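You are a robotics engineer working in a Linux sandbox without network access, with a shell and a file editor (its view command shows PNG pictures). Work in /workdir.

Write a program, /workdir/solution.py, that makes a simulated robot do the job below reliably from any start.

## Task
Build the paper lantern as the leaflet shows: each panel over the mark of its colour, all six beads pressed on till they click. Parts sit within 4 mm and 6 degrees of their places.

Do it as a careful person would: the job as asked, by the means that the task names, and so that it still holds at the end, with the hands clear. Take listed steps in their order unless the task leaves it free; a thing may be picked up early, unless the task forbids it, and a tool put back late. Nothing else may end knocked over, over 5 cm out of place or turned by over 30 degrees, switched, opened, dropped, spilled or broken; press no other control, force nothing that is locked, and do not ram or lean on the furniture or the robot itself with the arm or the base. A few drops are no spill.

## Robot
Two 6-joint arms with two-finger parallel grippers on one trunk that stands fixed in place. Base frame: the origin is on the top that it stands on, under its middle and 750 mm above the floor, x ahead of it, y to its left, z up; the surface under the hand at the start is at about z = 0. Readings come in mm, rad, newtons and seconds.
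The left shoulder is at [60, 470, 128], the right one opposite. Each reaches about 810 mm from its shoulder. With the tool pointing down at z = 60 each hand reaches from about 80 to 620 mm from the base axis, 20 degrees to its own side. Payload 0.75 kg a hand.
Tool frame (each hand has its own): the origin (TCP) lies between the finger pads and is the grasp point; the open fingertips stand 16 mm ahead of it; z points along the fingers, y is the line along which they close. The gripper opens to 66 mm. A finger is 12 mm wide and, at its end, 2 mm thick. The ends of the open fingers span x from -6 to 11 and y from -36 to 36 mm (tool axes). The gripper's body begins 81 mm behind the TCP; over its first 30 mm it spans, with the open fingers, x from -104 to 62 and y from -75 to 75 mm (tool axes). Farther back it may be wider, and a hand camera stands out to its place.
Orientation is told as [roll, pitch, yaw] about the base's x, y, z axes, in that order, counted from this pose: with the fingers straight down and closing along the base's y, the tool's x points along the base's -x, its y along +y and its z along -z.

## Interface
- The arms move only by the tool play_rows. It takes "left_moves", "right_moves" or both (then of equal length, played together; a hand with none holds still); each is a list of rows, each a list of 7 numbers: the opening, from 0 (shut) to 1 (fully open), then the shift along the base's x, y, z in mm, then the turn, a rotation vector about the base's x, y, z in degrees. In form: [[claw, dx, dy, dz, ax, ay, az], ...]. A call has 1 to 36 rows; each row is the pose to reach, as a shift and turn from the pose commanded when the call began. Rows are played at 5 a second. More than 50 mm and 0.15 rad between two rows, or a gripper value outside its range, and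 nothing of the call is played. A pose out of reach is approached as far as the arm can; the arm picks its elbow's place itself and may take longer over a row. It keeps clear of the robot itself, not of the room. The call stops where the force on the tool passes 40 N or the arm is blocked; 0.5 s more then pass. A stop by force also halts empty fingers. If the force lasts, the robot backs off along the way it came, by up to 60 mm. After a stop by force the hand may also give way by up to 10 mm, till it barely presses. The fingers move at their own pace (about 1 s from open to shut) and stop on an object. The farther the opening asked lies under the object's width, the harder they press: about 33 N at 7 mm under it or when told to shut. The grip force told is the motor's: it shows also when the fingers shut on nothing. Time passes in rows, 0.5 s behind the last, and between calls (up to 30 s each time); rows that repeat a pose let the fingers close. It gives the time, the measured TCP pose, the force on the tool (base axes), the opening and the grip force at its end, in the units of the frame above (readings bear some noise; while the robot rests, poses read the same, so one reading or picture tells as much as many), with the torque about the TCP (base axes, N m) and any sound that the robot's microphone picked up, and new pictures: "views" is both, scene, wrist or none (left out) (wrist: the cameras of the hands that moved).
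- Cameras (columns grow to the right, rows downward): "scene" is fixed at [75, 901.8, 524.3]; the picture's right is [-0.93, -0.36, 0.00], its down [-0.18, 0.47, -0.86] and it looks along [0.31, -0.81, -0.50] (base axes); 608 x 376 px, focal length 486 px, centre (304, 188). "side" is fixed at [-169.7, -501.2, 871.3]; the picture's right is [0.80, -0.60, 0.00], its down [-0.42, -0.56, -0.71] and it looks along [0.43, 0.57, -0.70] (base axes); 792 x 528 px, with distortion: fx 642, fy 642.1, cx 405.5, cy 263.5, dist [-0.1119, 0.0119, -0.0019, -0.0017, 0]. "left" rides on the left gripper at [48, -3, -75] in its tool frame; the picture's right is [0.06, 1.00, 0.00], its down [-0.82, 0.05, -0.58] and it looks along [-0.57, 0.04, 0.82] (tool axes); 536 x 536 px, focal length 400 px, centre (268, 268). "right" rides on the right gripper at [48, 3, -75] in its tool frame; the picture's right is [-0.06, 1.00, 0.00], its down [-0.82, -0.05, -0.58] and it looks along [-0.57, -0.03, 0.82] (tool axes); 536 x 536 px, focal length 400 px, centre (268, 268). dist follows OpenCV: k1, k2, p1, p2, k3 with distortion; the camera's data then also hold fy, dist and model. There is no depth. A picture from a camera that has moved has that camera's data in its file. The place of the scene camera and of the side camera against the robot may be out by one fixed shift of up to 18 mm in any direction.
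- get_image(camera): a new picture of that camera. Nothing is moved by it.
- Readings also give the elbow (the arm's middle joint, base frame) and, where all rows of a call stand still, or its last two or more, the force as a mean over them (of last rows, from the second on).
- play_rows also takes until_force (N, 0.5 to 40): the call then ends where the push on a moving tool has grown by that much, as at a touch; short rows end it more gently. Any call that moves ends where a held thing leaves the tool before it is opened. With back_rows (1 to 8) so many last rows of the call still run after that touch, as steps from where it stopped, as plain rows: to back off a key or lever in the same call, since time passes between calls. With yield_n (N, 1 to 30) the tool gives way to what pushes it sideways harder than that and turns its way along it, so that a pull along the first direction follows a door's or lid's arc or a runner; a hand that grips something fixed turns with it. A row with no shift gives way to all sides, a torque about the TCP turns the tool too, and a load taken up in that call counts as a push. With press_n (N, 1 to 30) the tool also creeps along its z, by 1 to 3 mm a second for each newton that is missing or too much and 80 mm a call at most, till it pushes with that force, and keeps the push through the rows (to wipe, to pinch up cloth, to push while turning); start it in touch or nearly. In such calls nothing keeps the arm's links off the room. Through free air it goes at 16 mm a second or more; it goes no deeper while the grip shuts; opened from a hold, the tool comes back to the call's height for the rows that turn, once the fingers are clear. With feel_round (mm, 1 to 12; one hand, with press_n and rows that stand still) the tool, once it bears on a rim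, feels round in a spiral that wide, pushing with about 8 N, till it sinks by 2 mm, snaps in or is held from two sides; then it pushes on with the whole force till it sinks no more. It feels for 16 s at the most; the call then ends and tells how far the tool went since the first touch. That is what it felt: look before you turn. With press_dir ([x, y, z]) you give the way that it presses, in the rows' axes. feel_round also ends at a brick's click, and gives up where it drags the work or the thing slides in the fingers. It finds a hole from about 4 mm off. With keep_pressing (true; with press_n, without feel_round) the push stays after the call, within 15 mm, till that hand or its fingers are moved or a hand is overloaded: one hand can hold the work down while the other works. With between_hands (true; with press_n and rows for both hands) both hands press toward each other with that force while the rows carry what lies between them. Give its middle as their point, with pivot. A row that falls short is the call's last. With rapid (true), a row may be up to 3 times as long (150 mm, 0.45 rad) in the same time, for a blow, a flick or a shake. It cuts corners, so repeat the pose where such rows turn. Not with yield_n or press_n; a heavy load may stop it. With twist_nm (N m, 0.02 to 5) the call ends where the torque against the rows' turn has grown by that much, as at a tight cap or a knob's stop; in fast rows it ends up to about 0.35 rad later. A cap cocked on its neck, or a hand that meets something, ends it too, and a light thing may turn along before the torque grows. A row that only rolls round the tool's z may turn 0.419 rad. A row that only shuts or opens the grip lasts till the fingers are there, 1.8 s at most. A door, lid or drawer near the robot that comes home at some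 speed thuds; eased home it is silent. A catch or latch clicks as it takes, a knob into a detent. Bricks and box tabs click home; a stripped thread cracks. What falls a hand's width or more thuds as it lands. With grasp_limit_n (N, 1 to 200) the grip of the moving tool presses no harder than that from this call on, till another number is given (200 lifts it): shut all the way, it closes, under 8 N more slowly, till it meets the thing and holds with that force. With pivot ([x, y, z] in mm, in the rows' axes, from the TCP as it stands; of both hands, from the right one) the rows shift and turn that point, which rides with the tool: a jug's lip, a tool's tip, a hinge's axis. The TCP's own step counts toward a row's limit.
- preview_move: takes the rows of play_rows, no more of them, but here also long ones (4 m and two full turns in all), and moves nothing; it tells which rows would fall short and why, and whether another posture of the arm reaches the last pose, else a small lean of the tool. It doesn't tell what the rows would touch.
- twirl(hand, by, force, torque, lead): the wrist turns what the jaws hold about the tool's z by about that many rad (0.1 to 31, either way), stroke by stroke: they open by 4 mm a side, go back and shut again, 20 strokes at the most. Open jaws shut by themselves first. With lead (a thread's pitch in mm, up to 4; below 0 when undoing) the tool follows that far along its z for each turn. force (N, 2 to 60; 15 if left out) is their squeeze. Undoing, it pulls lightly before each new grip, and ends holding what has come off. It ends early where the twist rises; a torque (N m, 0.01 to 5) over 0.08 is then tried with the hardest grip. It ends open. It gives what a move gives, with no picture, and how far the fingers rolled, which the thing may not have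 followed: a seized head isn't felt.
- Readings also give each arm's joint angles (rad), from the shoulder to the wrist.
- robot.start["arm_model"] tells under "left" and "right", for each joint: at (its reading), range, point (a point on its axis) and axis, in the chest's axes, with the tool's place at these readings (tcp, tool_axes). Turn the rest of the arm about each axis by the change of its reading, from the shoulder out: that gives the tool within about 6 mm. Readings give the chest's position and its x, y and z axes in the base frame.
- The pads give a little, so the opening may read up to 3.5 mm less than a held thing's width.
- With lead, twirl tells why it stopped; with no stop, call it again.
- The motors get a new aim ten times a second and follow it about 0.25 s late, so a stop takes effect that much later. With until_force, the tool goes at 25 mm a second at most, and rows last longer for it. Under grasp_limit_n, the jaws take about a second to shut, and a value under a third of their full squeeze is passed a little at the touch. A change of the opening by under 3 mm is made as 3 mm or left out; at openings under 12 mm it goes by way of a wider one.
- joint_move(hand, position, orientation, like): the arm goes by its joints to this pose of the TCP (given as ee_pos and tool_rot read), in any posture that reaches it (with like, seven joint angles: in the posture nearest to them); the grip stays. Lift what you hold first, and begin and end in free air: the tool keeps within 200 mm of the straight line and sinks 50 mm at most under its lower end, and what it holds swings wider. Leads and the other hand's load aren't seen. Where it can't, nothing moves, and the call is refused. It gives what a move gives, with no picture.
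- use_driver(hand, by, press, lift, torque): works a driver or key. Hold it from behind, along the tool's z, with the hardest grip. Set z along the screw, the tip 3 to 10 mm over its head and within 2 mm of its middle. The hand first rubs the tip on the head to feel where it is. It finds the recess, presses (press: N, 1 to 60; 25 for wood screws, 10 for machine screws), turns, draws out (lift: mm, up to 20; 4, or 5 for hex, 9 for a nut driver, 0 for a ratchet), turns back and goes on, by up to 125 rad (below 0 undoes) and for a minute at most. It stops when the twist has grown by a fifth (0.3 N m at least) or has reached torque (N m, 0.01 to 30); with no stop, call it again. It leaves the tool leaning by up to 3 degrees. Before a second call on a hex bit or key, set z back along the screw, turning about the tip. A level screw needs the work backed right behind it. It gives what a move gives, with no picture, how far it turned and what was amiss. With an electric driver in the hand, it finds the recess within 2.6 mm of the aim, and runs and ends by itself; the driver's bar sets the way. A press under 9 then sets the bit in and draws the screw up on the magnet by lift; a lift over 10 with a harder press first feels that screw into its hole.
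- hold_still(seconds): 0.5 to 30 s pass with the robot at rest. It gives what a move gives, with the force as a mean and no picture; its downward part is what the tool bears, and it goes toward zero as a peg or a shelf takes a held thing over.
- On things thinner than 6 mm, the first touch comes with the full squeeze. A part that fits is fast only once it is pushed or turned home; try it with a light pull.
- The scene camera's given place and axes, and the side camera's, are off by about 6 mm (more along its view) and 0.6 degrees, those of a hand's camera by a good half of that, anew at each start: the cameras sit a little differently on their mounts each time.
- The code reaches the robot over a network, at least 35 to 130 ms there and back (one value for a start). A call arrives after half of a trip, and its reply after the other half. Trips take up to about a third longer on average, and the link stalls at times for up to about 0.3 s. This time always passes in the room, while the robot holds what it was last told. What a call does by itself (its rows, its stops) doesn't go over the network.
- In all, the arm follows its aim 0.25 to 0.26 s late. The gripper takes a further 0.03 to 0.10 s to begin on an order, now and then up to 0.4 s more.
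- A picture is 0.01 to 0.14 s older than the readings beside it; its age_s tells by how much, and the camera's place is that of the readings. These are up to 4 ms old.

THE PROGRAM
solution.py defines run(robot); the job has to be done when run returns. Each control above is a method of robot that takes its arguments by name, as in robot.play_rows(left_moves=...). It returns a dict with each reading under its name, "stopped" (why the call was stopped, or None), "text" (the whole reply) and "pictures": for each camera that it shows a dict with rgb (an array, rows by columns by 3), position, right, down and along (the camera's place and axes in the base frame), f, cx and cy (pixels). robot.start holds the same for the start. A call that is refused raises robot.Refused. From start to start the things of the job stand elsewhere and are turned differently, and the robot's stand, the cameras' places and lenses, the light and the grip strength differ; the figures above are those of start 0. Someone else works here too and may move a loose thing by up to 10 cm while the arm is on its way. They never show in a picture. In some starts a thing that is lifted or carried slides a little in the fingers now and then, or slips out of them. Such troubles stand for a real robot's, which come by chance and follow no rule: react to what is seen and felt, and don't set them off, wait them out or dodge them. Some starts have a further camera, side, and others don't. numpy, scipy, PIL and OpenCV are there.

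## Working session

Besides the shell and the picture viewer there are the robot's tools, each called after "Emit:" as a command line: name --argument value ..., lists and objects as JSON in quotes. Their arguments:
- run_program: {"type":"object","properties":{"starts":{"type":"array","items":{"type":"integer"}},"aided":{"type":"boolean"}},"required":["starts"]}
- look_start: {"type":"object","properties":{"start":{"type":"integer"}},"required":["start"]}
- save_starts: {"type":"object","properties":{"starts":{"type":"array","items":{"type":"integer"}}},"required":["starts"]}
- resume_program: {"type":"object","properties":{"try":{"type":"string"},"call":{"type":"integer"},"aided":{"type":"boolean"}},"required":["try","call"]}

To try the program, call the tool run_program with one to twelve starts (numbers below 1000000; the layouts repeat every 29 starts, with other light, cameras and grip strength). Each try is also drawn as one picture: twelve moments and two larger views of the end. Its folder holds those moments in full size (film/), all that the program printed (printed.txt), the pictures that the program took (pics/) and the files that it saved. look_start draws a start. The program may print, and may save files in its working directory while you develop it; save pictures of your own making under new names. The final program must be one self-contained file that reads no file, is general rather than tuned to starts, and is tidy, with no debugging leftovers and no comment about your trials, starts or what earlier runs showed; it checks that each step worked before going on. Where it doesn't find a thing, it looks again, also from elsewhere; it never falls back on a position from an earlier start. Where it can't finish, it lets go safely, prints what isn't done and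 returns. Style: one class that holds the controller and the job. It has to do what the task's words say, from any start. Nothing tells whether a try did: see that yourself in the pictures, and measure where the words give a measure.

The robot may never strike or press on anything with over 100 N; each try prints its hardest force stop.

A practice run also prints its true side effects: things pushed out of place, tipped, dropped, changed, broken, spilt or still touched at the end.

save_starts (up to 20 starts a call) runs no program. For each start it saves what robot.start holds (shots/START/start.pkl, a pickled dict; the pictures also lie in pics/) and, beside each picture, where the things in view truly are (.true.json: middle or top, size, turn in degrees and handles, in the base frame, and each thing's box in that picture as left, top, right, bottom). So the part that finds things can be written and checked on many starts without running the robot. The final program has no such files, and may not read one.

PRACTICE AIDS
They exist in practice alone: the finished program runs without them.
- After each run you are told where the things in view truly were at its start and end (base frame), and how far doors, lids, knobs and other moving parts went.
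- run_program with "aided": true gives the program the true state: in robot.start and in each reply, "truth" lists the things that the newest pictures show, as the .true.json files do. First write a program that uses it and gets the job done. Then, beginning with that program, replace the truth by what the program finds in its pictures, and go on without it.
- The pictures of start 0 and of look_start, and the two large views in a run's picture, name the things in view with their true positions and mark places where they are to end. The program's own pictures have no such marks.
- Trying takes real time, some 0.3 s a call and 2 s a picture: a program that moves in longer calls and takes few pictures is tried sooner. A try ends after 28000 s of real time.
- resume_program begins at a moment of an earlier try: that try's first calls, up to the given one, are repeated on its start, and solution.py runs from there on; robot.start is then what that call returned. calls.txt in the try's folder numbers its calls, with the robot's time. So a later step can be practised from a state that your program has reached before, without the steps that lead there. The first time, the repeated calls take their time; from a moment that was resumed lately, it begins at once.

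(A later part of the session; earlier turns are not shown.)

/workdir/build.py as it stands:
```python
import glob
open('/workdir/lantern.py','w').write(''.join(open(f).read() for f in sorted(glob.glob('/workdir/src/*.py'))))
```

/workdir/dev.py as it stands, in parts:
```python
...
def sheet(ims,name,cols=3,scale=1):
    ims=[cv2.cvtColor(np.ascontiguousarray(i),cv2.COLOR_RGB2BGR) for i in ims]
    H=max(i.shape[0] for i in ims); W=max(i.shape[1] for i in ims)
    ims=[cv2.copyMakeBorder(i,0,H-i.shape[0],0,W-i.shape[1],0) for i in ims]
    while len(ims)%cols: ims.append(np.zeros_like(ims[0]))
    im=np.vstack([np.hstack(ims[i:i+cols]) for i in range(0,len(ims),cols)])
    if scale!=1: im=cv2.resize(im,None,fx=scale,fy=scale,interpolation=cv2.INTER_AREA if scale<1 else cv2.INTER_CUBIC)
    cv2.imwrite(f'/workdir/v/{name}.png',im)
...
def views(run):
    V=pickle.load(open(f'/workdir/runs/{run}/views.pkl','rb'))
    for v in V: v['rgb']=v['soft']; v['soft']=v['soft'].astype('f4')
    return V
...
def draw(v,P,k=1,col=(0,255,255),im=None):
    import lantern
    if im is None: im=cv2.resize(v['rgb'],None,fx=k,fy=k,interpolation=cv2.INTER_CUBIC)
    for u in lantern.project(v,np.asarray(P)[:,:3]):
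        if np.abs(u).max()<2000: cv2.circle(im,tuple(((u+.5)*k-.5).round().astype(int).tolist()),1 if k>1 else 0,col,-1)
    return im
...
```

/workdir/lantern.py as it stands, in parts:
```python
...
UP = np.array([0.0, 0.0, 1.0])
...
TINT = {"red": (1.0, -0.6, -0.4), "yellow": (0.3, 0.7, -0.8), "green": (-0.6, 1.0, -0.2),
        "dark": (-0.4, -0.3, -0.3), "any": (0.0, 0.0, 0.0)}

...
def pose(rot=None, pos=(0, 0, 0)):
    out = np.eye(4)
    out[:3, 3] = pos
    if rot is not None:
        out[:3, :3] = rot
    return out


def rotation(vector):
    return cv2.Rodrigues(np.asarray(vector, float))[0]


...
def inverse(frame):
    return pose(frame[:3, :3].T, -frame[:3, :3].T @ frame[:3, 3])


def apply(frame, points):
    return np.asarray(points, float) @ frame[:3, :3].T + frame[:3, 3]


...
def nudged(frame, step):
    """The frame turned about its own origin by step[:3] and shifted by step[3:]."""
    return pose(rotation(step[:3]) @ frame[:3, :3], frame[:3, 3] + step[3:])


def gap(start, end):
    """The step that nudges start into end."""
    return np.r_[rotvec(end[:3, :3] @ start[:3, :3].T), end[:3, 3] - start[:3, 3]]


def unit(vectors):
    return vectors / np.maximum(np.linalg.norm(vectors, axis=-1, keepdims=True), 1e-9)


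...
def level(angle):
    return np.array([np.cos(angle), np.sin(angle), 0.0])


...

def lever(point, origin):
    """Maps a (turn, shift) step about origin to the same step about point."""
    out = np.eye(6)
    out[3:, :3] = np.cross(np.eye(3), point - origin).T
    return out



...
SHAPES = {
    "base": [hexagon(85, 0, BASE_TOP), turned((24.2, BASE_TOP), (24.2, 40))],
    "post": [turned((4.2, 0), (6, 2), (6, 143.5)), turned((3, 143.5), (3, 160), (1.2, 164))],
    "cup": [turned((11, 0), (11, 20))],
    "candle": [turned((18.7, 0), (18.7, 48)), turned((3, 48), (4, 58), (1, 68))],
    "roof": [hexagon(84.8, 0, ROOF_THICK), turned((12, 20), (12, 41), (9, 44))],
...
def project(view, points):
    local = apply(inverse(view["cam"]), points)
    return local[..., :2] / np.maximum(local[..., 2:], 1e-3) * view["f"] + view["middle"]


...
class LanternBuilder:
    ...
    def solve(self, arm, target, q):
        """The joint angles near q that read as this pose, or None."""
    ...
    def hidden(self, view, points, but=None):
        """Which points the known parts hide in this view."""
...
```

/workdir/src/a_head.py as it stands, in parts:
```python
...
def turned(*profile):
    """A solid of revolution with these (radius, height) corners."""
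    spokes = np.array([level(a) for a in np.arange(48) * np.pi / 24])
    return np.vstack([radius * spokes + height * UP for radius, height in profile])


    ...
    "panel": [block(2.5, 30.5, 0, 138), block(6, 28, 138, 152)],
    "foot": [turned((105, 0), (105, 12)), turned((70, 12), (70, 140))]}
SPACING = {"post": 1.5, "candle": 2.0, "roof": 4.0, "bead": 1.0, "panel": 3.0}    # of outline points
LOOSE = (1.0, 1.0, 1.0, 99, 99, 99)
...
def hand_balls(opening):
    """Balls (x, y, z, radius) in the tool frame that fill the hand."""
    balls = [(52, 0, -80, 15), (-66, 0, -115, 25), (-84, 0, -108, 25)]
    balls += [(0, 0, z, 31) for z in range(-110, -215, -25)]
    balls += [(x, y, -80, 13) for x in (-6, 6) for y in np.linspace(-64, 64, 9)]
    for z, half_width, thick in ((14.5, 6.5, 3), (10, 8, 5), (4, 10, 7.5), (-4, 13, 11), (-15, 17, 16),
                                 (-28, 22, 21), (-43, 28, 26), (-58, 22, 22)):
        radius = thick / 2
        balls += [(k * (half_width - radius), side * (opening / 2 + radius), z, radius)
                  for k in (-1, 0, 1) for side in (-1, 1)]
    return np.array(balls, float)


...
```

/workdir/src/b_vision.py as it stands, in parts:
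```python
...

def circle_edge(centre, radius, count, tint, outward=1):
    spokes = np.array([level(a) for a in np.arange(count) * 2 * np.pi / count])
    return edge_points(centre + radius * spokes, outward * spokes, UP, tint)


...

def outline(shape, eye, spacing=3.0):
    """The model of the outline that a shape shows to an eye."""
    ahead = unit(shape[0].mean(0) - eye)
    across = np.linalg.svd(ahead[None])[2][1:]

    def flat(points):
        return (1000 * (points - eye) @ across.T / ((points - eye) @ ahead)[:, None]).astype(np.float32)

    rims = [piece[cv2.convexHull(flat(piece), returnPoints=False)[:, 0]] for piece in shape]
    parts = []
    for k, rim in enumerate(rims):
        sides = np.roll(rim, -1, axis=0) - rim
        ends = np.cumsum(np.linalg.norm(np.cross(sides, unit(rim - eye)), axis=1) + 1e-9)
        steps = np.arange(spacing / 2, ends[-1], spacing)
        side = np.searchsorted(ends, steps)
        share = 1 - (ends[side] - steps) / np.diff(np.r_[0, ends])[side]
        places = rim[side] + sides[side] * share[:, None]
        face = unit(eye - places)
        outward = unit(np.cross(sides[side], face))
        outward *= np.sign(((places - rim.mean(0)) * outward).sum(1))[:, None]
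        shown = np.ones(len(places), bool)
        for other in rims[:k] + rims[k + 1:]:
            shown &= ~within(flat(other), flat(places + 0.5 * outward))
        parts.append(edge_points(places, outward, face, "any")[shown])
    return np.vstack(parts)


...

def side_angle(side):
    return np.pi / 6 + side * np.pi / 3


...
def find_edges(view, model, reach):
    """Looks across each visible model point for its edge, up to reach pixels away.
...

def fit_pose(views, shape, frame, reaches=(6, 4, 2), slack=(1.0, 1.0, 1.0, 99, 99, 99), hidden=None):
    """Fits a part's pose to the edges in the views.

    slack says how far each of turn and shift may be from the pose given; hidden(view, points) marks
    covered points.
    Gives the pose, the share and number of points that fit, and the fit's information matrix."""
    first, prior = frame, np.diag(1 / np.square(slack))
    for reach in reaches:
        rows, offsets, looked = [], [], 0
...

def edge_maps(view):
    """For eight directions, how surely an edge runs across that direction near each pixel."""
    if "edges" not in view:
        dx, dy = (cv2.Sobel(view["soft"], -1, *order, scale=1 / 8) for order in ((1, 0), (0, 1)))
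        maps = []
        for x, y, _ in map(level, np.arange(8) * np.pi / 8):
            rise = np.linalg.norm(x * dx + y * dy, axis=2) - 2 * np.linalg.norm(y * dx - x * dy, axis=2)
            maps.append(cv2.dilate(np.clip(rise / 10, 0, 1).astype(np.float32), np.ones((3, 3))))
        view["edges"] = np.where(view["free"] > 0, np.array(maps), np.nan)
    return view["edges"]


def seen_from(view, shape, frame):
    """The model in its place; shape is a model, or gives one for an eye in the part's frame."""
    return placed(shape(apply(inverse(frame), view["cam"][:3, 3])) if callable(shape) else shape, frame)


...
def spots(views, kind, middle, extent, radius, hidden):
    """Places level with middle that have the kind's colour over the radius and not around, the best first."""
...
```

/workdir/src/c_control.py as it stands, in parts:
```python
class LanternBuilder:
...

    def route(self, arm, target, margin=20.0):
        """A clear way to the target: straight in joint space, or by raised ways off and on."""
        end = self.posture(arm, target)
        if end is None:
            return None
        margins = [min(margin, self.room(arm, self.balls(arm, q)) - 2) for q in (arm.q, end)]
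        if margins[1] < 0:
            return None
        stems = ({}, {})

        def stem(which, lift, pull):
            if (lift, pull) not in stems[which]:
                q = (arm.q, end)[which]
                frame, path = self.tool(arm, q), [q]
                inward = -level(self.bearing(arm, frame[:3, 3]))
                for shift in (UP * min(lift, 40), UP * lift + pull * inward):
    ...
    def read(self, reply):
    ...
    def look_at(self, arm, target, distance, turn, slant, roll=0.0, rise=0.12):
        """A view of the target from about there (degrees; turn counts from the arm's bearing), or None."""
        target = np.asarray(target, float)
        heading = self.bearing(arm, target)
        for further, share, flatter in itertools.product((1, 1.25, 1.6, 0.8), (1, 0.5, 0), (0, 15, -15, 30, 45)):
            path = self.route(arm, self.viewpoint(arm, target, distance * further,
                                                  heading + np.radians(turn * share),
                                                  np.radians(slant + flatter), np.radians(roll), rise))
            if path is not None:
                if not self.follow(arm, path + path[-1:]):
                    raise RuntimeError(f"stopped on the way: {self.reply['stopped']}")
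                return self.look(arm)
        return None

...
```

```bash
cd /workdir; cat runs/017_start20/dbg.txt | head; python3 -c "
from dev import *
V=views('017_start20')
for i,v in enumerate(V):
    P=[t['centre'] for t in v['truth'] if 'post' in t['name']]+[t['centre'] for t in v['truth'] if 'candle' in t['name']]
    print(i,v['call'],v['spot'].round(),v['tool'][:3,3].round(),P[:1],P[-1:])
sheet([v['rgb'] for v in V],'s1',7,0.5)
"
```

```text
EVT 91 173.1 None ["left hand out of reach, approached as far as the arm can: row 1 (row 1: the arm would meet the robot's body; short by 12.0 mm and 0.07 rad)"]
EVT 93 174.2 None ["left hand out of reach, approached as far as the arm can: row 1 (row 1: the arm would meet the robot's body; short by 23.0 mm and 0.087 rad)"]
[106 t203 v21] CHECKPOINT end
0 66 [207. 405.  35.] [190. 407. 147.] [[470.0, 505.0, 90.0]] [[210.0, 407.0, 42.0]]
1 68 [207. 405.  35.] [194. 473. 122.] [[470.0, 505.0, 90.0]] [[210.0, 407.0, 42.0]]
2 70 [207. 405.  35.] [153. 361. 122.] [[470.0, 505.0, 90.0]] [[210.0, 407.0, 42.0]]
3 72 [316. 325.  14.] [312. 331.  71.] [[470.0, 505.0, 90.0]] [[210.0, 407.0, 42.0]]
4 74 [316. 325.  14.] [317. 360.  67.] [[470.0, 505.0, 90.0]] [[210.0, 407.0, 42.0]]
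5 76 [316. 325.  14.] [285. 304.  62.] [[470.0, 505.0, 90.0]] [[210.0, 407.0, 42.0]]
6 78 [374. 470.  14.] [351. 467.  69.] [[470.0, 505.0, 90.0]] [[210.0, 407.0, 42.0]]
7 80 [374. 470.  14.] [348. 499.  61.] [[470.0, 505.0, 90.0]] [[210.0, 407.0, 42.0]]
8 82 [374. 470.  14.] [349. 425.  48.] [[470.0, 505.0, 90.0]] [[210.0, 407.0, 42.0]]
9 84 [357. 391.  14.] [321. 402.  60.] [[470.0, 505.0, 90.0]] [[210.0, 407.0, 42.0]]
10 86 [357. 391.  14.] [325. 418.  60.] [[470.0, 505.0, 90.0]] [[210.0, 407.0, 42.0]]
11 88 [357. 391.  14.] [331. 365.  60.] [[470.0, 505.0, 90.0]] [[210.0, 407.0, 42.0]]
12 90 [189. 481.  14.] [183. 477.  74.] [[470.0, 505.0, 90.0]] [[210.0, 407.0, 42.0]]
13 92 [189. 481.  14.] [180. 477.  79.] [[470.0, 505.0, 90.0]] [[210.0, 407.0, 42.0]]
14 94 [189. 481.  14.] [179. 477.  79.] [[470.0, 505.0, 90.0]] [[210.0, 407.0, 42.0]]
15 96 [424. 554.  14.] [325. 509. 196.] [[470.0, 505.0, 90.0]] [[210.0, 407.0, 42.0]]
16 98 [424. 554.  14.] [415. 575. 121.] [[470.0, 505.0, 90.0]] [[210.0, 407.0, 42.0]]
17 100 [424. 554.  14.] [406. 518. 109.] [[491.0, 511.0, 90.0]] [[225.0, 427.0, 42.0]]
18 102 [316. 235.  14.] [342. 261.  91.] [[492.0, 511.0, 90.0]] [[225.0, 427.0, 42.0]]
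19 104 [316. 235.  14.] [323. 293.  56.] [[492.0, 511.0, 90.0]] [[225.0, 427.0, 42.0]]
20 106 [316. 235.  14.] [276. 210.  80.] [[492.0, 511.0, 90.0]] [[225.0, 427.0, 42.0]]
```

View /workdir/v/s1.png

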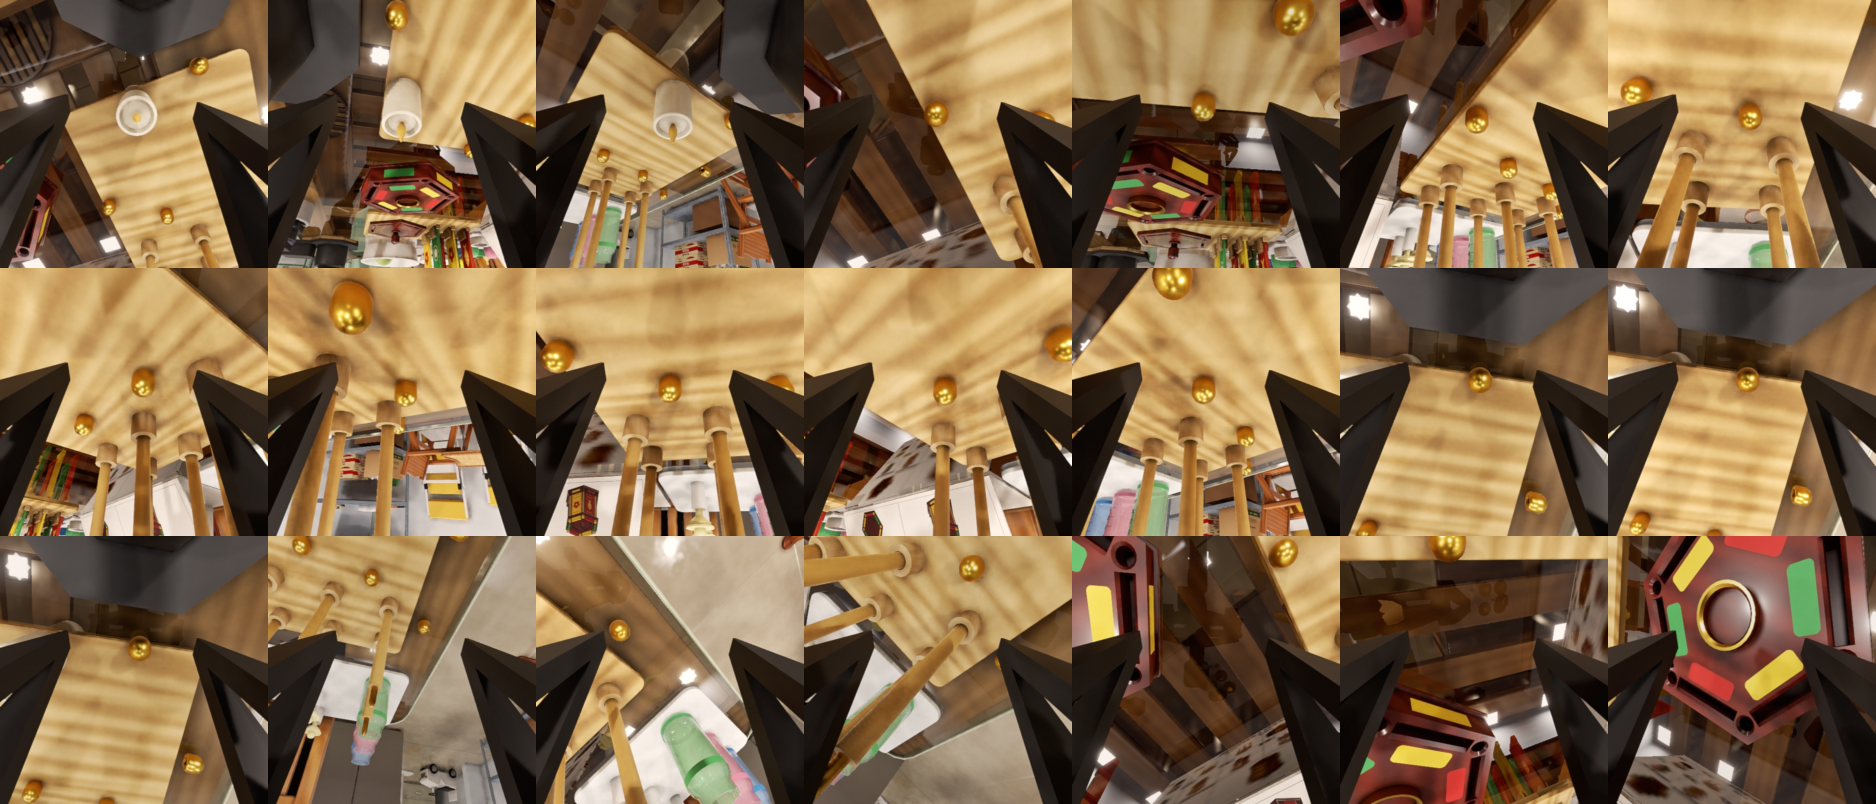

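```bash
cd /workdir
python3 - <<'E'
s=open('devrun.py').read()
s=s.replace("<.3 and","<1.2 and").replace("atol=.4","atol=2.5")
open('devrun.py','w').write(s)
s=open('src/c_control.py').read()
s=s.replace("def route(self, arm, target, margin=20.0):","def route(self, arm, target, least=8.0, margin=20.0):").replace("        if margins[1] < 0:\n","        if margins[1] + 2 < least:\n")
s=s.replace("np.radians(slant + flatter), np.radians(roll), rise))","np.radians(slant + flatter), np.radians(roll), rise), 16.0)")
open('src/c_control.py','w').write(s)
s=open('src/a_head.py').read()
s=s.replace("balls = [(52, 0, -80, 15), (-66, 0, -115, 25), (-84, 0, -108, 25)]","balls = [(52, 0, -80, 15), (30, 0, -82, 12), (-40, 0, -122, 20), (-64, 0, -117, 26), (-83, 0, -110, 26)]")
s=s.replace("turned((70, 12), (70, 140))","turned((68, 12), (68, 90)), turned((55, 90), (55, 190))")
open('src/a_head.py','w').write(s)
E
python3 build.py
```

```text
(no output)
```

Emit:
resume_program --try "014_start8" --call 64 --aided true

```text
start 8: the program ran to its end; ended at 201 s after 42 calls; force stops 0; side effects: none; picture: runs/018_start8/film.png
truly, at the start (base frame, mm): lantern base middle [280.0, 165.0, 20.0], turned -83.0 degrees; bamboo post middle [470.0, 505.0, 90.0], turned -90.0 degrees; bamboo post middle [470.0, 430.0, 90.0], turned -90.0 degrees; bamboo post middle [470.0, 355.0, 90.0], turned -90.0 degrees; bamboo post middle [410.0, 505.0, 90.0], turned -90.0 degrees; bamboo post middle [410.0, 430.0, 90.0], turned -90.0 degrees; bamboo post middle [410.0, 355.0, 90.0], turned -90.0 degrees; battery candle middle [256.0, 355.0, 42.0], turned -167.0 degrees; lantern roof middle [181.0, -109.0, 30.0], turned 174.0 degrees; red lantern panel middle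 [474.0, -77.0, 84.0], turned -93.0 degrees; yellow lantern panel middle [428.0, -75.0, 84.0], turned -93.0 degrees; green lantern panel middle [383.0, -73.0, 84.0], turned -93.0 degrees; red lantern panel middle [424.0, -165.0, 84.0], turned -93.0 degrees; yellow lantern panel middle [378.0, -163.0, 84.0], turned -93.0 degrees; green lantern panel middle [470.0, -167.0, 84.0], turned -93.0 degrees; gold bead middle [316.0, 572.0, 9.0], turned -57.0 degrees
truly, at the end (base frame, mm): lantern base middle [280.0, 165.0, 20.0], turned -83.0 degrees; bamboo post middle [470.0, 505.0, 90.0], turned -90.0 degrees; bamboo post middle [470.0, 430.0, 90.0], turned -90.0 degrees; bamboo post middle [470.0, 355.0, 90.0], turned -90.0 degrees; bamboo post middle [410.0, 505.0, 90.0], turned -90.0 degrees; bamboo post middle [410.0, 430.0, 90.0], turned -90.0 degrees; bamboo post middle [410.0, 355.0, 90.0], turned -90.0 degrees; battery candle middle [256.0, 355.0, 42.0], turned -167.0 degrees; lantern roof middle [181.0, -109.0, 30.0], turned 174.0 degrees; red lantern panel middle [474.0, -77.0, 84.0], turned -93.0 degrees; yellow lantern panel middle [428.0, -75.0, 84.0], turned -93.0 degrees; green lantern panel middle [383.0, -73.0, 84.0], turned -93.0 degrees; red lantern panel middle [424.0, -165.0, 84.0], turned -93.0 degrees; yellow lantern panel middle [378.0, -163.0, 84.0], turned -93.0 degrees; green lantern panel middle [470.0, -167.0, 84.0], turned -93.0 degrees; gold bead middle [316.0, 572.0, 9.0], turned -57.0 degrees
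```

```bash
cd /workdir; cut -c1-170 runs/018_start8/dbg.txt; python3 -c "
from dev import *
from lantern import *
ims=[]
for r in ('018_start8','016_start17'):
  for v in views(r):
    if v['tag']=='bead':
        u=project(v,v['spot']).astype(int); ims.append(cv2.resize(v['rgb'][u[1]-48:u[1]+48,u[0]-48:u[0]+48],(210,210),interpolation=cv2.INTER_CUBIC))
for r in ('018_start8','016_start17'):
  for v in views(r):
    if v['tag']=='candle':
        u=project(v,v['spot']).astype(int); ims.append(cv2.resize(v['rgb'][u[1]-90:u[1]+90,u[0]-90:u[0]+90],(210,210),interpolation=cv2.INTER_CUBIC))
sheet(ims,'s1',9,1)
"
```

```text
EVT 73 124.1 None ["left hand out of reach, approached as far as the arm can: row 10 (row 10: the arm would meet the robot's body; short by 2.0 mm and 0.105 rad)"]
EVT 75 129.1 None ["left hand out of reach, approached as far as the arm can: row 21 (row 21: the arm would meet the robot's body; short by 20.0 mm and 0.0 rad)"]
EVT 85 153.9 None ["left hand out of reach, approached as far as the arm can: row 14 (row 14: the arm would meet the robot's body; short by 16.0 mm and 0.017 rad)"]
EVT 87 159.1 None ["left hand out of reach, approached as far as the arm can: row 22 (row 22: the arm would meet the robot's body; short by 15.0 mm and 0.017 rad)"]
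[106 t201 v21] CHECKPOINT end
```

View /workdir/v/s1.png

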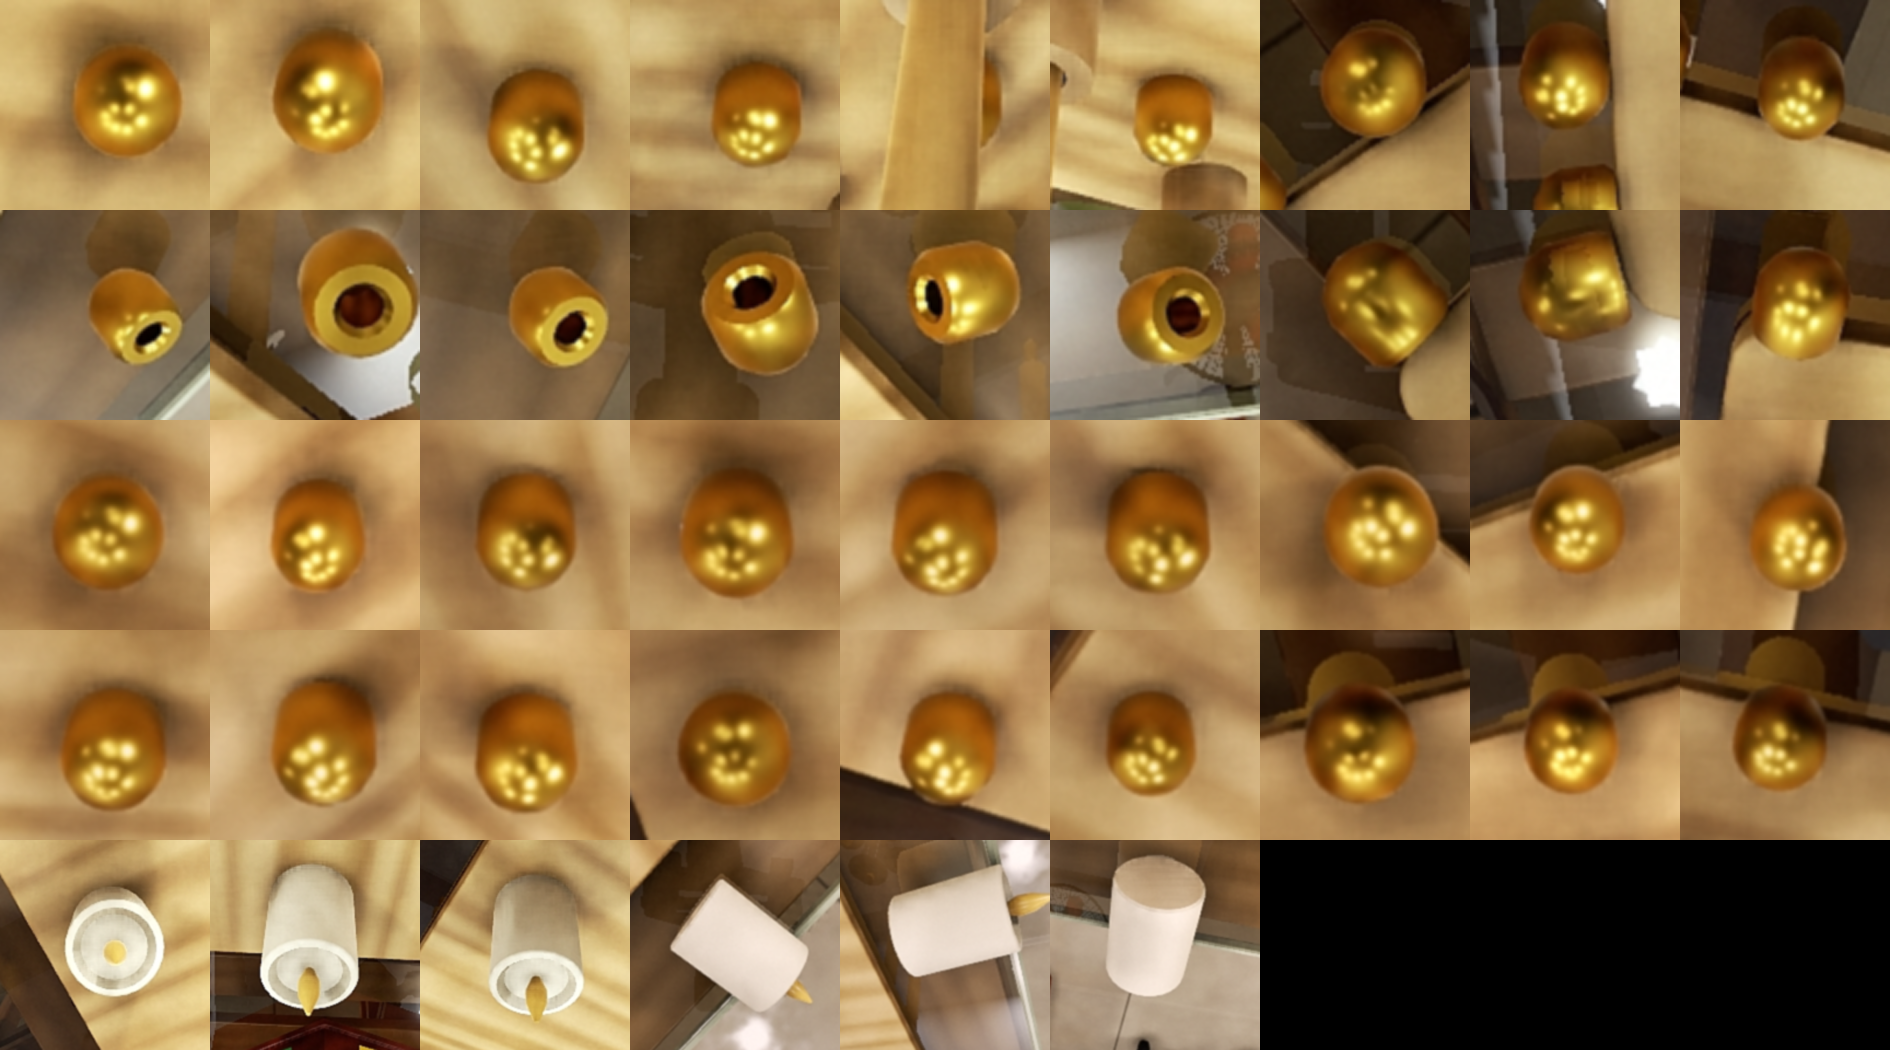

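```bash
cd /workdir; python3 - <<'E'
s=open('src/a_head.py').read()
s=s.replace('''"dark": (-0.4, -0.3, -0.3),''','''"gold": (0.55, 0.1, -1.0), "dark": (-0.4, -0.3, -0.3),''')
s=s.replace('''def lever(''','''def pointing(axis, pos):
    """The frame at pos that is tipped the shortest way for its z to lie along the axis."""
    hinge = np.cross(UP, axis) + (1e-9, 0, 0)
    return pose(rotation(unit(hinge) * np.arctan2(np.linalg.norm(hinge), axis[2])), pos)


def tilt_of(frame):
    return np.degrees(np.arccos(np.clip(frame[2, 2], -1, 1)))


def lever(''')
open('src/a_head.py','w').write(s)
s=open('src/b_vision.py').read()
s=s.replace('def outline(shape, eye, spacing=3.0):','def outline(shape, eye, spacing=3.0, tint="any"):').replace('outward, face, "any")[shown]','outward, face, tint)[shown]')
open('src/b_vision.py','w').write(s)
E
python3 build.py; cat > t2.py <<'E'
from dev import *
from lantern import *
import time
G=[]
for r in ('018_start8','016_start17','017_start20'):
    V=views(r)
    for i in range(0,len(V),3):
        if not (r=='017_start20' and i>=12): G.append((r,i,V[i:i+3]))
def centre(vs,kind,p,R):
    rs=[]
    for v in vs:
        S=spots([v],kind,p,(4*R,4*R),R,lambda v,P:np.zeros(len(P),bool))
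        S=[s for s in S if np.linalg.norm(s[1]-p)<1.5*R]
        if S: rs.append((v['cam'][:3,3],unit(S[0][1]-v['cam'][:3,3])))
    A=sum(np.eye(3)-np.outer(r,r) for e,r in rs)+.02*np.eye(3); return np.linalg.solve(A,sum((np.eye(3)-np.outer(r,r))@e for e,r in rs)+.02*p)
def best(vs,shape,c,mid,tint,sp):
    H=[UP]+[np.cos(t)*UP+np.sin(t)*level(a) for t,n in((1.5,10),(2.2,8),(np.pi,1)) for a in np.arange(n)*2*np.pi/n]
    R=[fit_pose(vs,lambda e:outline(shape,e,sp,tint),pointing(a,c-mid*a),(10,7,4,3,2),(.5,.5,.5,9,9,9)) for a in H]
    return sorted(R,key=lambda r:-r[1])
if __name__=='__main__':
  for kind,prof,tint,sp in (('bead',[(7.7,0),(8.6,2.5),(9,6),(9,9),(8.6,12),(7.6,14.8),(5.8,17),(3.2,18.5),(0.5,19)],'gold',1.),('candle',None,'any',2.)):
    shape=[turned(*prof)] if prof else SHAPES[kind]; Z=[];O=[]
    for r,i,vs in G:
        if vs[0]['tag']!=kind: continue
        t=time.time(); c=centre(vs,kind,vs[0]['spot'],9 if prof else 19); R=best(vs,shape,c,9 if prof else 25,tint,sp); f=R[0][0]
        nx=[x for x in R if x[0][:3,2]@f[:3,2]<.9]
        print(r,i,c.round(1),apply(f,(0,0,9)).round(1),'tilt %.0f share %.2f next %.2f t%.1f'%(tilt_of(f),R[0][1],nx[0][1],time.time()-t))
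        for v in vs:
            M=seen_from(v,lambda e:outline(shape,e,sp,tint),f); p,n,o,fo=find_edges(v,M,3); l=apply(inverse(f),p)
            Z+=list(np.c_[l[fo,2],np.hypot(l[fo,0],l[fo,1])]); O+=list(o[fo]*np.linalg.norm(v['cam'][:3,3]-c)/400)
    Z=np.array(Z);O=np.array(O); st=2 if prof else 6
    for z in np.arange(-st+.1,Z[:,0].max(),st):
        k=(Z[:,0]>=z)&(Z[:,0]<z+st)
        if k.sum()>5: print('  z%.0f r%.1f off %.2f n%d'%(Z[k,0].mean(),Z[k,1].mean(),np.median(O[k]),k.sum()),end=';')
    print()
E
python3 t2.py
```

```text
018_start8 3 [226.8 477.   12.8] [227.4 477.1  13.1] tilt 156 share 0.47 next 0.43 t1.1
018_start8 6 [443.3 473.2  11.1] [440.9 473.2  17.1] tilt 1 share 0.58 next 0.54 t0.6
018_start8 9 [190.8 365.   12.1] [190.7 364.7   5.5] tilt 166 share 0.42 next 0.37 t0.9
018_start8 12 [426.8 577.1   5.6] [425.9 577.6   9.6] tilt 154 share 0.67 next 0.64 t0.9
018_start8 15 [325.2 571.6   8.9] [325.1 571.5   9.4] tilt 130 share 0.69 next 0.63 t0.5
018_start8 18 [191.  331.9  10. ] [190.4 332.1   8. ] tilt 86 share 0.47 next 0.40 t0.5
016_start17 3 [231.  505.5  12.6] [231.2 504.7  14.2] tilt 177 share 0.64 next 0.61 t0.5
016_start17 6 [283.8 477.8  11.5] [283.4 478.   17.1] tilt 1 share 0.69 next 0.66 t0.5
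016_start17 9 [188.5 550.7  16.8] [187.6 551.2  14.2] tilt 176 share 0.62 next 0.60 t0.5
016_start17 12 [343.4 442.9  11.1] [343.1 443.   17.3] tilt 2 share 0.68 next 0.64 t0.8
016_start17 15 [225.2 395.7  13.3] [224.6 394.7  17.1] tilt 2 share 0.70 next 0.64 t1.1
016_start17 18 [184.5 411.7  19.6] [183.4 412.1  17.3] tilt 9 share 0.65 next 0.63 t1.2
017_start20 3 [316.9 328.9   9.9] [317.3 328.7  16.8] tilt 5 share 0.58 next 0.57 t1.2
017_start20 6 [372.5 475.5  11.6] [371.8 475.1  17.6] tilt 4 share 0.57 next 0.56 t0.6
017_start20 9 [357.7 395.7   9.3] [358.1 395.5  13.6] tilt 177 share 0.61 next 0.42 t0.6
  z0 r7.7 off -0.07 n430;  z1 r8.1 off 0.04 n64;  z3 r8.6 off 0.03 n287;  z6 r9.0 off -0.06 n229;  z7 r9.0 off -0.18 n71;  z9 r9.0 off -0.08 n261;  z12 r8.6 off 0.02 n311;  z13 r8.2 off 0.04 n62;  z15 r7.5 off -0.02 n284;  z17 r5.8 off -0.18 n126;  z19 r2.5 off -0.08 n20;
018_start8 0 [268.4 358.3  44. ] [265.2 354.9  18.4] tilt 1 share 0.60 next 0.24 t1.1
016_start17 0 [283.7 642.1  31.1] [285.6 628.   20.5] tilt 91 share 0.59 next 0.52 t1.6
017_start20 0 [205.3 411.4  46.3] [205.2 406.2  21.5] tilt 2 share 0.37 next 0.36 t1.4
  z-0 r18.7 off 0.12 n154;  z3 r18.7 off 0.21 n30;  z9 r18.7 off 0.30 n26;  z15 r18.7 off 0.23 n31;  z21 r18.7 off 0.31 n30;  z27 r18.7 off 0.24 n34;  z33 r18.7 off 0.25 n28;  z40 r18.7 off 0.21 n28;  z48 r18.7 off 0.06 n194;  z57 r3.8 off 0.29 n10;  z63 r2.4 off -0.19 n17;  z67 r1.2 off -0.46 n9;
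```

```bash
cd /workdir; cat > t3.py <<'E'
from t2 import *
prof=[(7.7,0),(8.6,2.5),(9,6),(9,9),(8.6,12),(7.6,14.8),(5.8,17),(3.2,18.5),(0.5,19)]
shape=[turned(*prof)]; ims=[]
for r,i,vs in G:
    if (r,i) in(('018_start8',18),('018_start8',15),('018_start8',3),('017_start20',9)):
        c=centre(vs,'bead',vs[0]['spot'],9); f=best(vs,shape,c,9,'gold',1.)[0][0]
        if i in(3,9): f=pose(None,(c[0],c[1],8))
        for v in vs:
            g,sh,n,_=fit_pose([v],lambda e:outline(shape,e,1,'gold'),f,(7,4,2),(.01,.01,.01,9,9,9))
            u=project(v,apply(g,(0,0,9))).astype(int); im=draw(v,seen_from(v,lambda e:outline(shape,e,1),g),6)
            ims.append(im[(u[1]-36)*6:(u[1]+36)*6,(u[0]-36)*6:(u[0]+36)*6]); print(r,i,round(sh,2),g[:3,3]-f[:3,3])
sheet(ims,'s1',6,.75)
E
python3 t3.py
```

```text
018_start8 3 0.81 [-0.31 -0.19 -1.49]
018_start8 3 0.73 [-0.43  0.62  0.94]
018_start8 3 0.85 [ 0.6  -0.13  0.57]
018_start8 15 0.79 [ 0.35  0.28 -1.39]
018_start8 15 0.8 [ 2.59 -1.95 -3.75]
018_start8 15 0.73 [-0.17 -0.61  0.57]
018_start8 18 0.72 [-0.02 -0.14 -1.11]
018_start8 18 0.66 [-0.75 -0.59 -2.01]
018_start8 18 0.63 [ 2.25 -0.26 -2.21]
017_start20 9 0.71 [ 2.06 -0.54 -2.19]
017_start20 9 0.76 [ 1.25 -1.18 -1.51]
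017_start20 9 0.72 [ 1.49  0.9  -1.27]
```

View /workdir/v/s1.png

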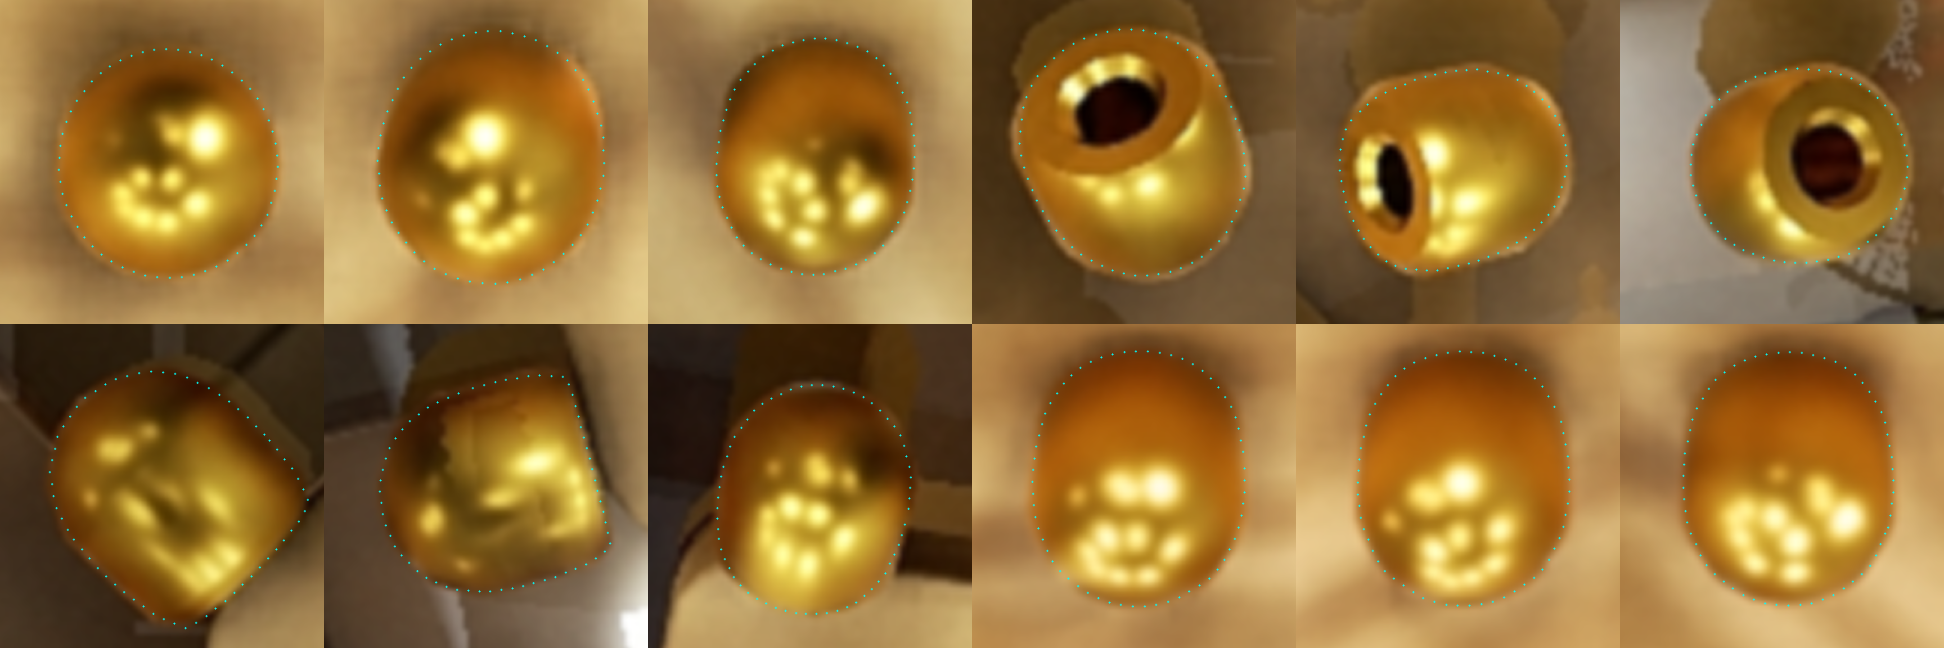

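```bash
cd /workdir; python3 - <<'E'
s=open('src/b_vision.py').read()
i=s.index('def fit_pose('); j=s.index('def edge_maps(')
s=s[:i]+'''def fit_pose(views, shape, frame, reaches, slack, hidden=None):
    """Fits a part's pose to the edges in the views, each of which may be a little off the others.

    slack says how far each of turn and shift may be from the pose given; hidden(view, points) marks
    covered points. Gives the pose, the share and the number of points that fit, and the information."""
    first, drifts = frame, np.zeros((len(views), 2))
    play = [0.5 * view["f"] / np.linalg.norm(view["cam"][:3, 3] - frame[:3, 3]) for view in views]
    prior = np.diag(1 / np.square(np.r_[slack, np.repeat(play, 2) * (1 if len(views) > 1 else 1e-3)]))
    for reach in reaches:
        rows, offsets, looked = [], [], 0
        for k, view in enumerate(views):
            model = seen_from(view, shape, frame)
            if hidden:
                model = model[~hidden(view, model[:, :3])]
            points, normal, offset, found = find_edges({**view, "middle": view["middle"] + drifts[k]},
                                                       model, reach)
            looked += len(points)
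            points, normal = points[found], normal[found]
            local = apply(inverse(view["cam"]), points)
            pull = np.c_[normal, -(normal * local[:, :2]).sum(1) / local[:, 2]] * view["f"] / local[:, 2:]
            pull = pull @ view["cam"][:3, :3].T
            rows.append(np.c_[np.cross(points - frame[:3, 3], pull), pull,
                              np.kron(np.eye(len(views))[k], normal)])
            offsets.append(offset[found])
        rows, offsets, step = np.vstack(rows), np.concatenate(offsets), np.zeros(len(prior))
        for scale in (reach, reach / 2, reach / 4, reach / 5, reach / 5):
            weight = 1 / (1 + ((offsets - rows @ step) / scale) ** 2) / max(1.0, reach / 2) ** 2
            information = rows.T @ (rows * weight[:, None])
            step = np.linalg.solve(information + prior, rows.T @ (weight * offsets)
                                   - prior @ np.r_[gap(first, frame), drifts.ravel()])
        frame, drifts = nudged(frame, step[:6]), drifts + step[6:].reshape(-1, 2)
    good = np.exp(-np.square((offsets - rows @ step) / 0.9)).sum()
    return Record(frame=frame, share=good / max(looked, 1), good=good, information=information[:6, :6])


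'''+s[j:]
s=s.replace('''def circle_edge(centre, radius, count, tint, outward=1):''','''def circle_edge(centre, radius, count, tint, outward=1, face=UP):''').replace("outward * spokes, UP, tint)","outward * spokes, face, tint)")
s=s.replace('''def side_angle(side):''','''def bead_model(eye):
    return np.vstack([outline(SHAPES["bead"], eye, 1.0, "gold"), circle_edge(UP, 3.3, 24, "dark", 1, -UP)])


def side_angle(side):''')
open('src/b_vision.py','w').write(s)
E
python3 build.py; cat > t2.py <<'E'
from dev import *
from lantern import *
import time
G=[]
for r in ('018_start8','016_start17','017_start20'):
    V=views(r)
    for i in range(0,len(V),3):
        if not (r=='017_start20' and i>=12): G.append((r,i,V[i:i+3]))
def centre(vs,kind,p,R):
    rs=[]
    for v in vs:
        S=spots([v],kind,p,(4*R,4*R),R,lambda v,P:np.zeros(len(P),bool))
        S=[s for s in S if np.linalg.norm(s[1]-p)<1.5*R]
        if S: rs.append((v['cam'][:3,3],unit(S[0][1]-v['cam'][:3,3])))
    A=sum(np.eye(3)-np.outer(r,r) for e,r in rs)+.02*np.eye(3); return np.linalg.solve(A,sum((np.eye(3)-np.outer(r,r))@e for e,r in rs)+.02*p)
def best(vs,model,c,mid):
    H=[UP]+[np.cos(t)*UP+np.sin(t)*level(a) for t,n in((1.5,10),(2.2,8),(np.pi,1)) for a in np.arange(n)*2*np.pi/n]
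    R=[fit_pose(vs,model,pointing(a,c-mid*a),(10,7,4,3,2,2),(.5,.5,.5,9,9,9)) for a in H]
    return sorted(R,key=lambda r:-r.share)
if __name__=='__main__':
  prof=np.array([(7.6,0),(8.5,2.5),(9,6),(9,9),(8.7,12.2),(7.6,15.3),(5.6,17.3),(3,18.5),(0.5,19)]); SHAPES['bead']=[turned(*prof)]
  fits=[]
  for r,i,vs in G:
        if vs[0]['tag']!='bead': continue
        t=time.time(); c=centre(vs,'bead',vs[0]['spot'],9); R=best(vs,bead_model,c,9); f=R[0].frame
        nx=[x for x in R if x.frame[:3,2]@f[:3,2]<.9]
        print(r,i,apply(f,(0,0,9)).round(1),'tilt %.0f share %.2f next %.2f (tilt %.0f) up %.2f t%.1f'%(tilt_of(f),R[0].share,nx[0].share,tilt_of(nx[0].frame),max([x.share for x in R if tilt_of(x.frame)<25]+[0]),time.time()-t)); fits.append((vs,f))
  for it in range(3):
    Z=[];O=[]
    for vs,f in fits:
        f=fit_pose(vs,bead_model,f,(3,2,2),LOOSE).frame
        for v in vs:
            g=fit_pose([v],bead_model,f,(3,2,2),(1e-3,1e-3,1e-3,.3,.3,.3)).frame
            p,n,o,fo=find_edges(v,seen_from(v,lambda e:outline(SHAPES['bead'],e,1,'gold'),g),3); l=apply(inverse(g),p)
            Z+=list(np.c_[np.hypot(l[fo,0],l[fo,1]),l[fo,2]]); O+=list(o[fo]*np.linalg.norm(v['cam'][:3,3]-f[:3,3])/400)
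    k=cdist(Z,prof).argmin(1); O=np.array(O); d=np.array([np.median(O[k==j]) if (k==j).sum()>4 else 0 for j in range(len(prof))])
    prof=prof+d[:,None]*unit(prof-(0,9))*(1,1); prof[0,1]=0; SHAPES['bead']=[turned(*prof)]
  print(prof.round(2).tolist())
E
python3 t2.py
```

```text
018_start8 3 [226.9 477.   16.4] tilt 2 share 0.67 next 0.57 (tilt 177) up 0.67 t0.9
018_start8 6 [441.  473.1  16.7] tilt 2 share 0.52 next 0.39 (tilt 175) up 0.52 t0.8
018_start8 9 [190.1 365.2   8.7] tilt 4 share 0.59 next 0.50 (tilt 178) up 0.59 t1.0
018_start8 12 [424.9 578.6  12.3] tilt 26 share 0.62 next 0.55 (tilt 153) up 0.00 t0.8
018_start8 15 [325.1 571.4   9. ] tilt 129 share 0.60 next 0.57 (tilt 51) up 0.32 t0.7
018_start8 18 [190.5 332.    7.9] tilt 86 share 0.54 next 0.34 (tilt 68) up 0.26 t0.8
016_start17 3 [231.2 504.9  16.7] tilt 2 share 0.69 next 0.51 (tilt 178) up 0.69 t0.8
016_start17 6 [283.4 478.   16.6] tilt 1 share 0.62 next 0.50 (tilt 179) up 0.62 t0.8
016_start17 9 [187.4 551.2  16.8] tilt 5 share 0.68 next 0.54 (tilt 175) up 0.68 t0.8
016_start17 12 [343.3 443.1  16.9] tilt 3 share 0.61 next 0.49 (tilt 178) up 0.61 t0.8
016_start17 15 [224.7 394.6  16.5] tilt 3 share 0.66 next 0.55 (tilt 178) up 0.66 t0.8
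016_start17 18 [183.5 412.2  16.6] tilt 9 share 0.67 next 0.53 (tilt 167) up 0.67 t0.7
017_start20 3 [317.3 328.8  16.1] tilt 4 share 0.61 next 0.46 (tilt 177) up 0.61 t0.7
017_start20 6 [372.  475.   16.8] tilt 1 share 0.57 next 0.44 (tilt 178) up 0.57 t0.7
017_start20 9 [358.5 395.5  13.5] tilt 177 share 0.46 next 0.38 (tilt 92) up 0.00 t0.7
[[7.44, 0.0], [8.58, 2.44], [8.82, 6.06], [8.86, 9.0], [8.73, 12.21], [7.5, 15.21], [5.54, 17.21], [3.03, 18.58], [0.5, 19.09]]
```

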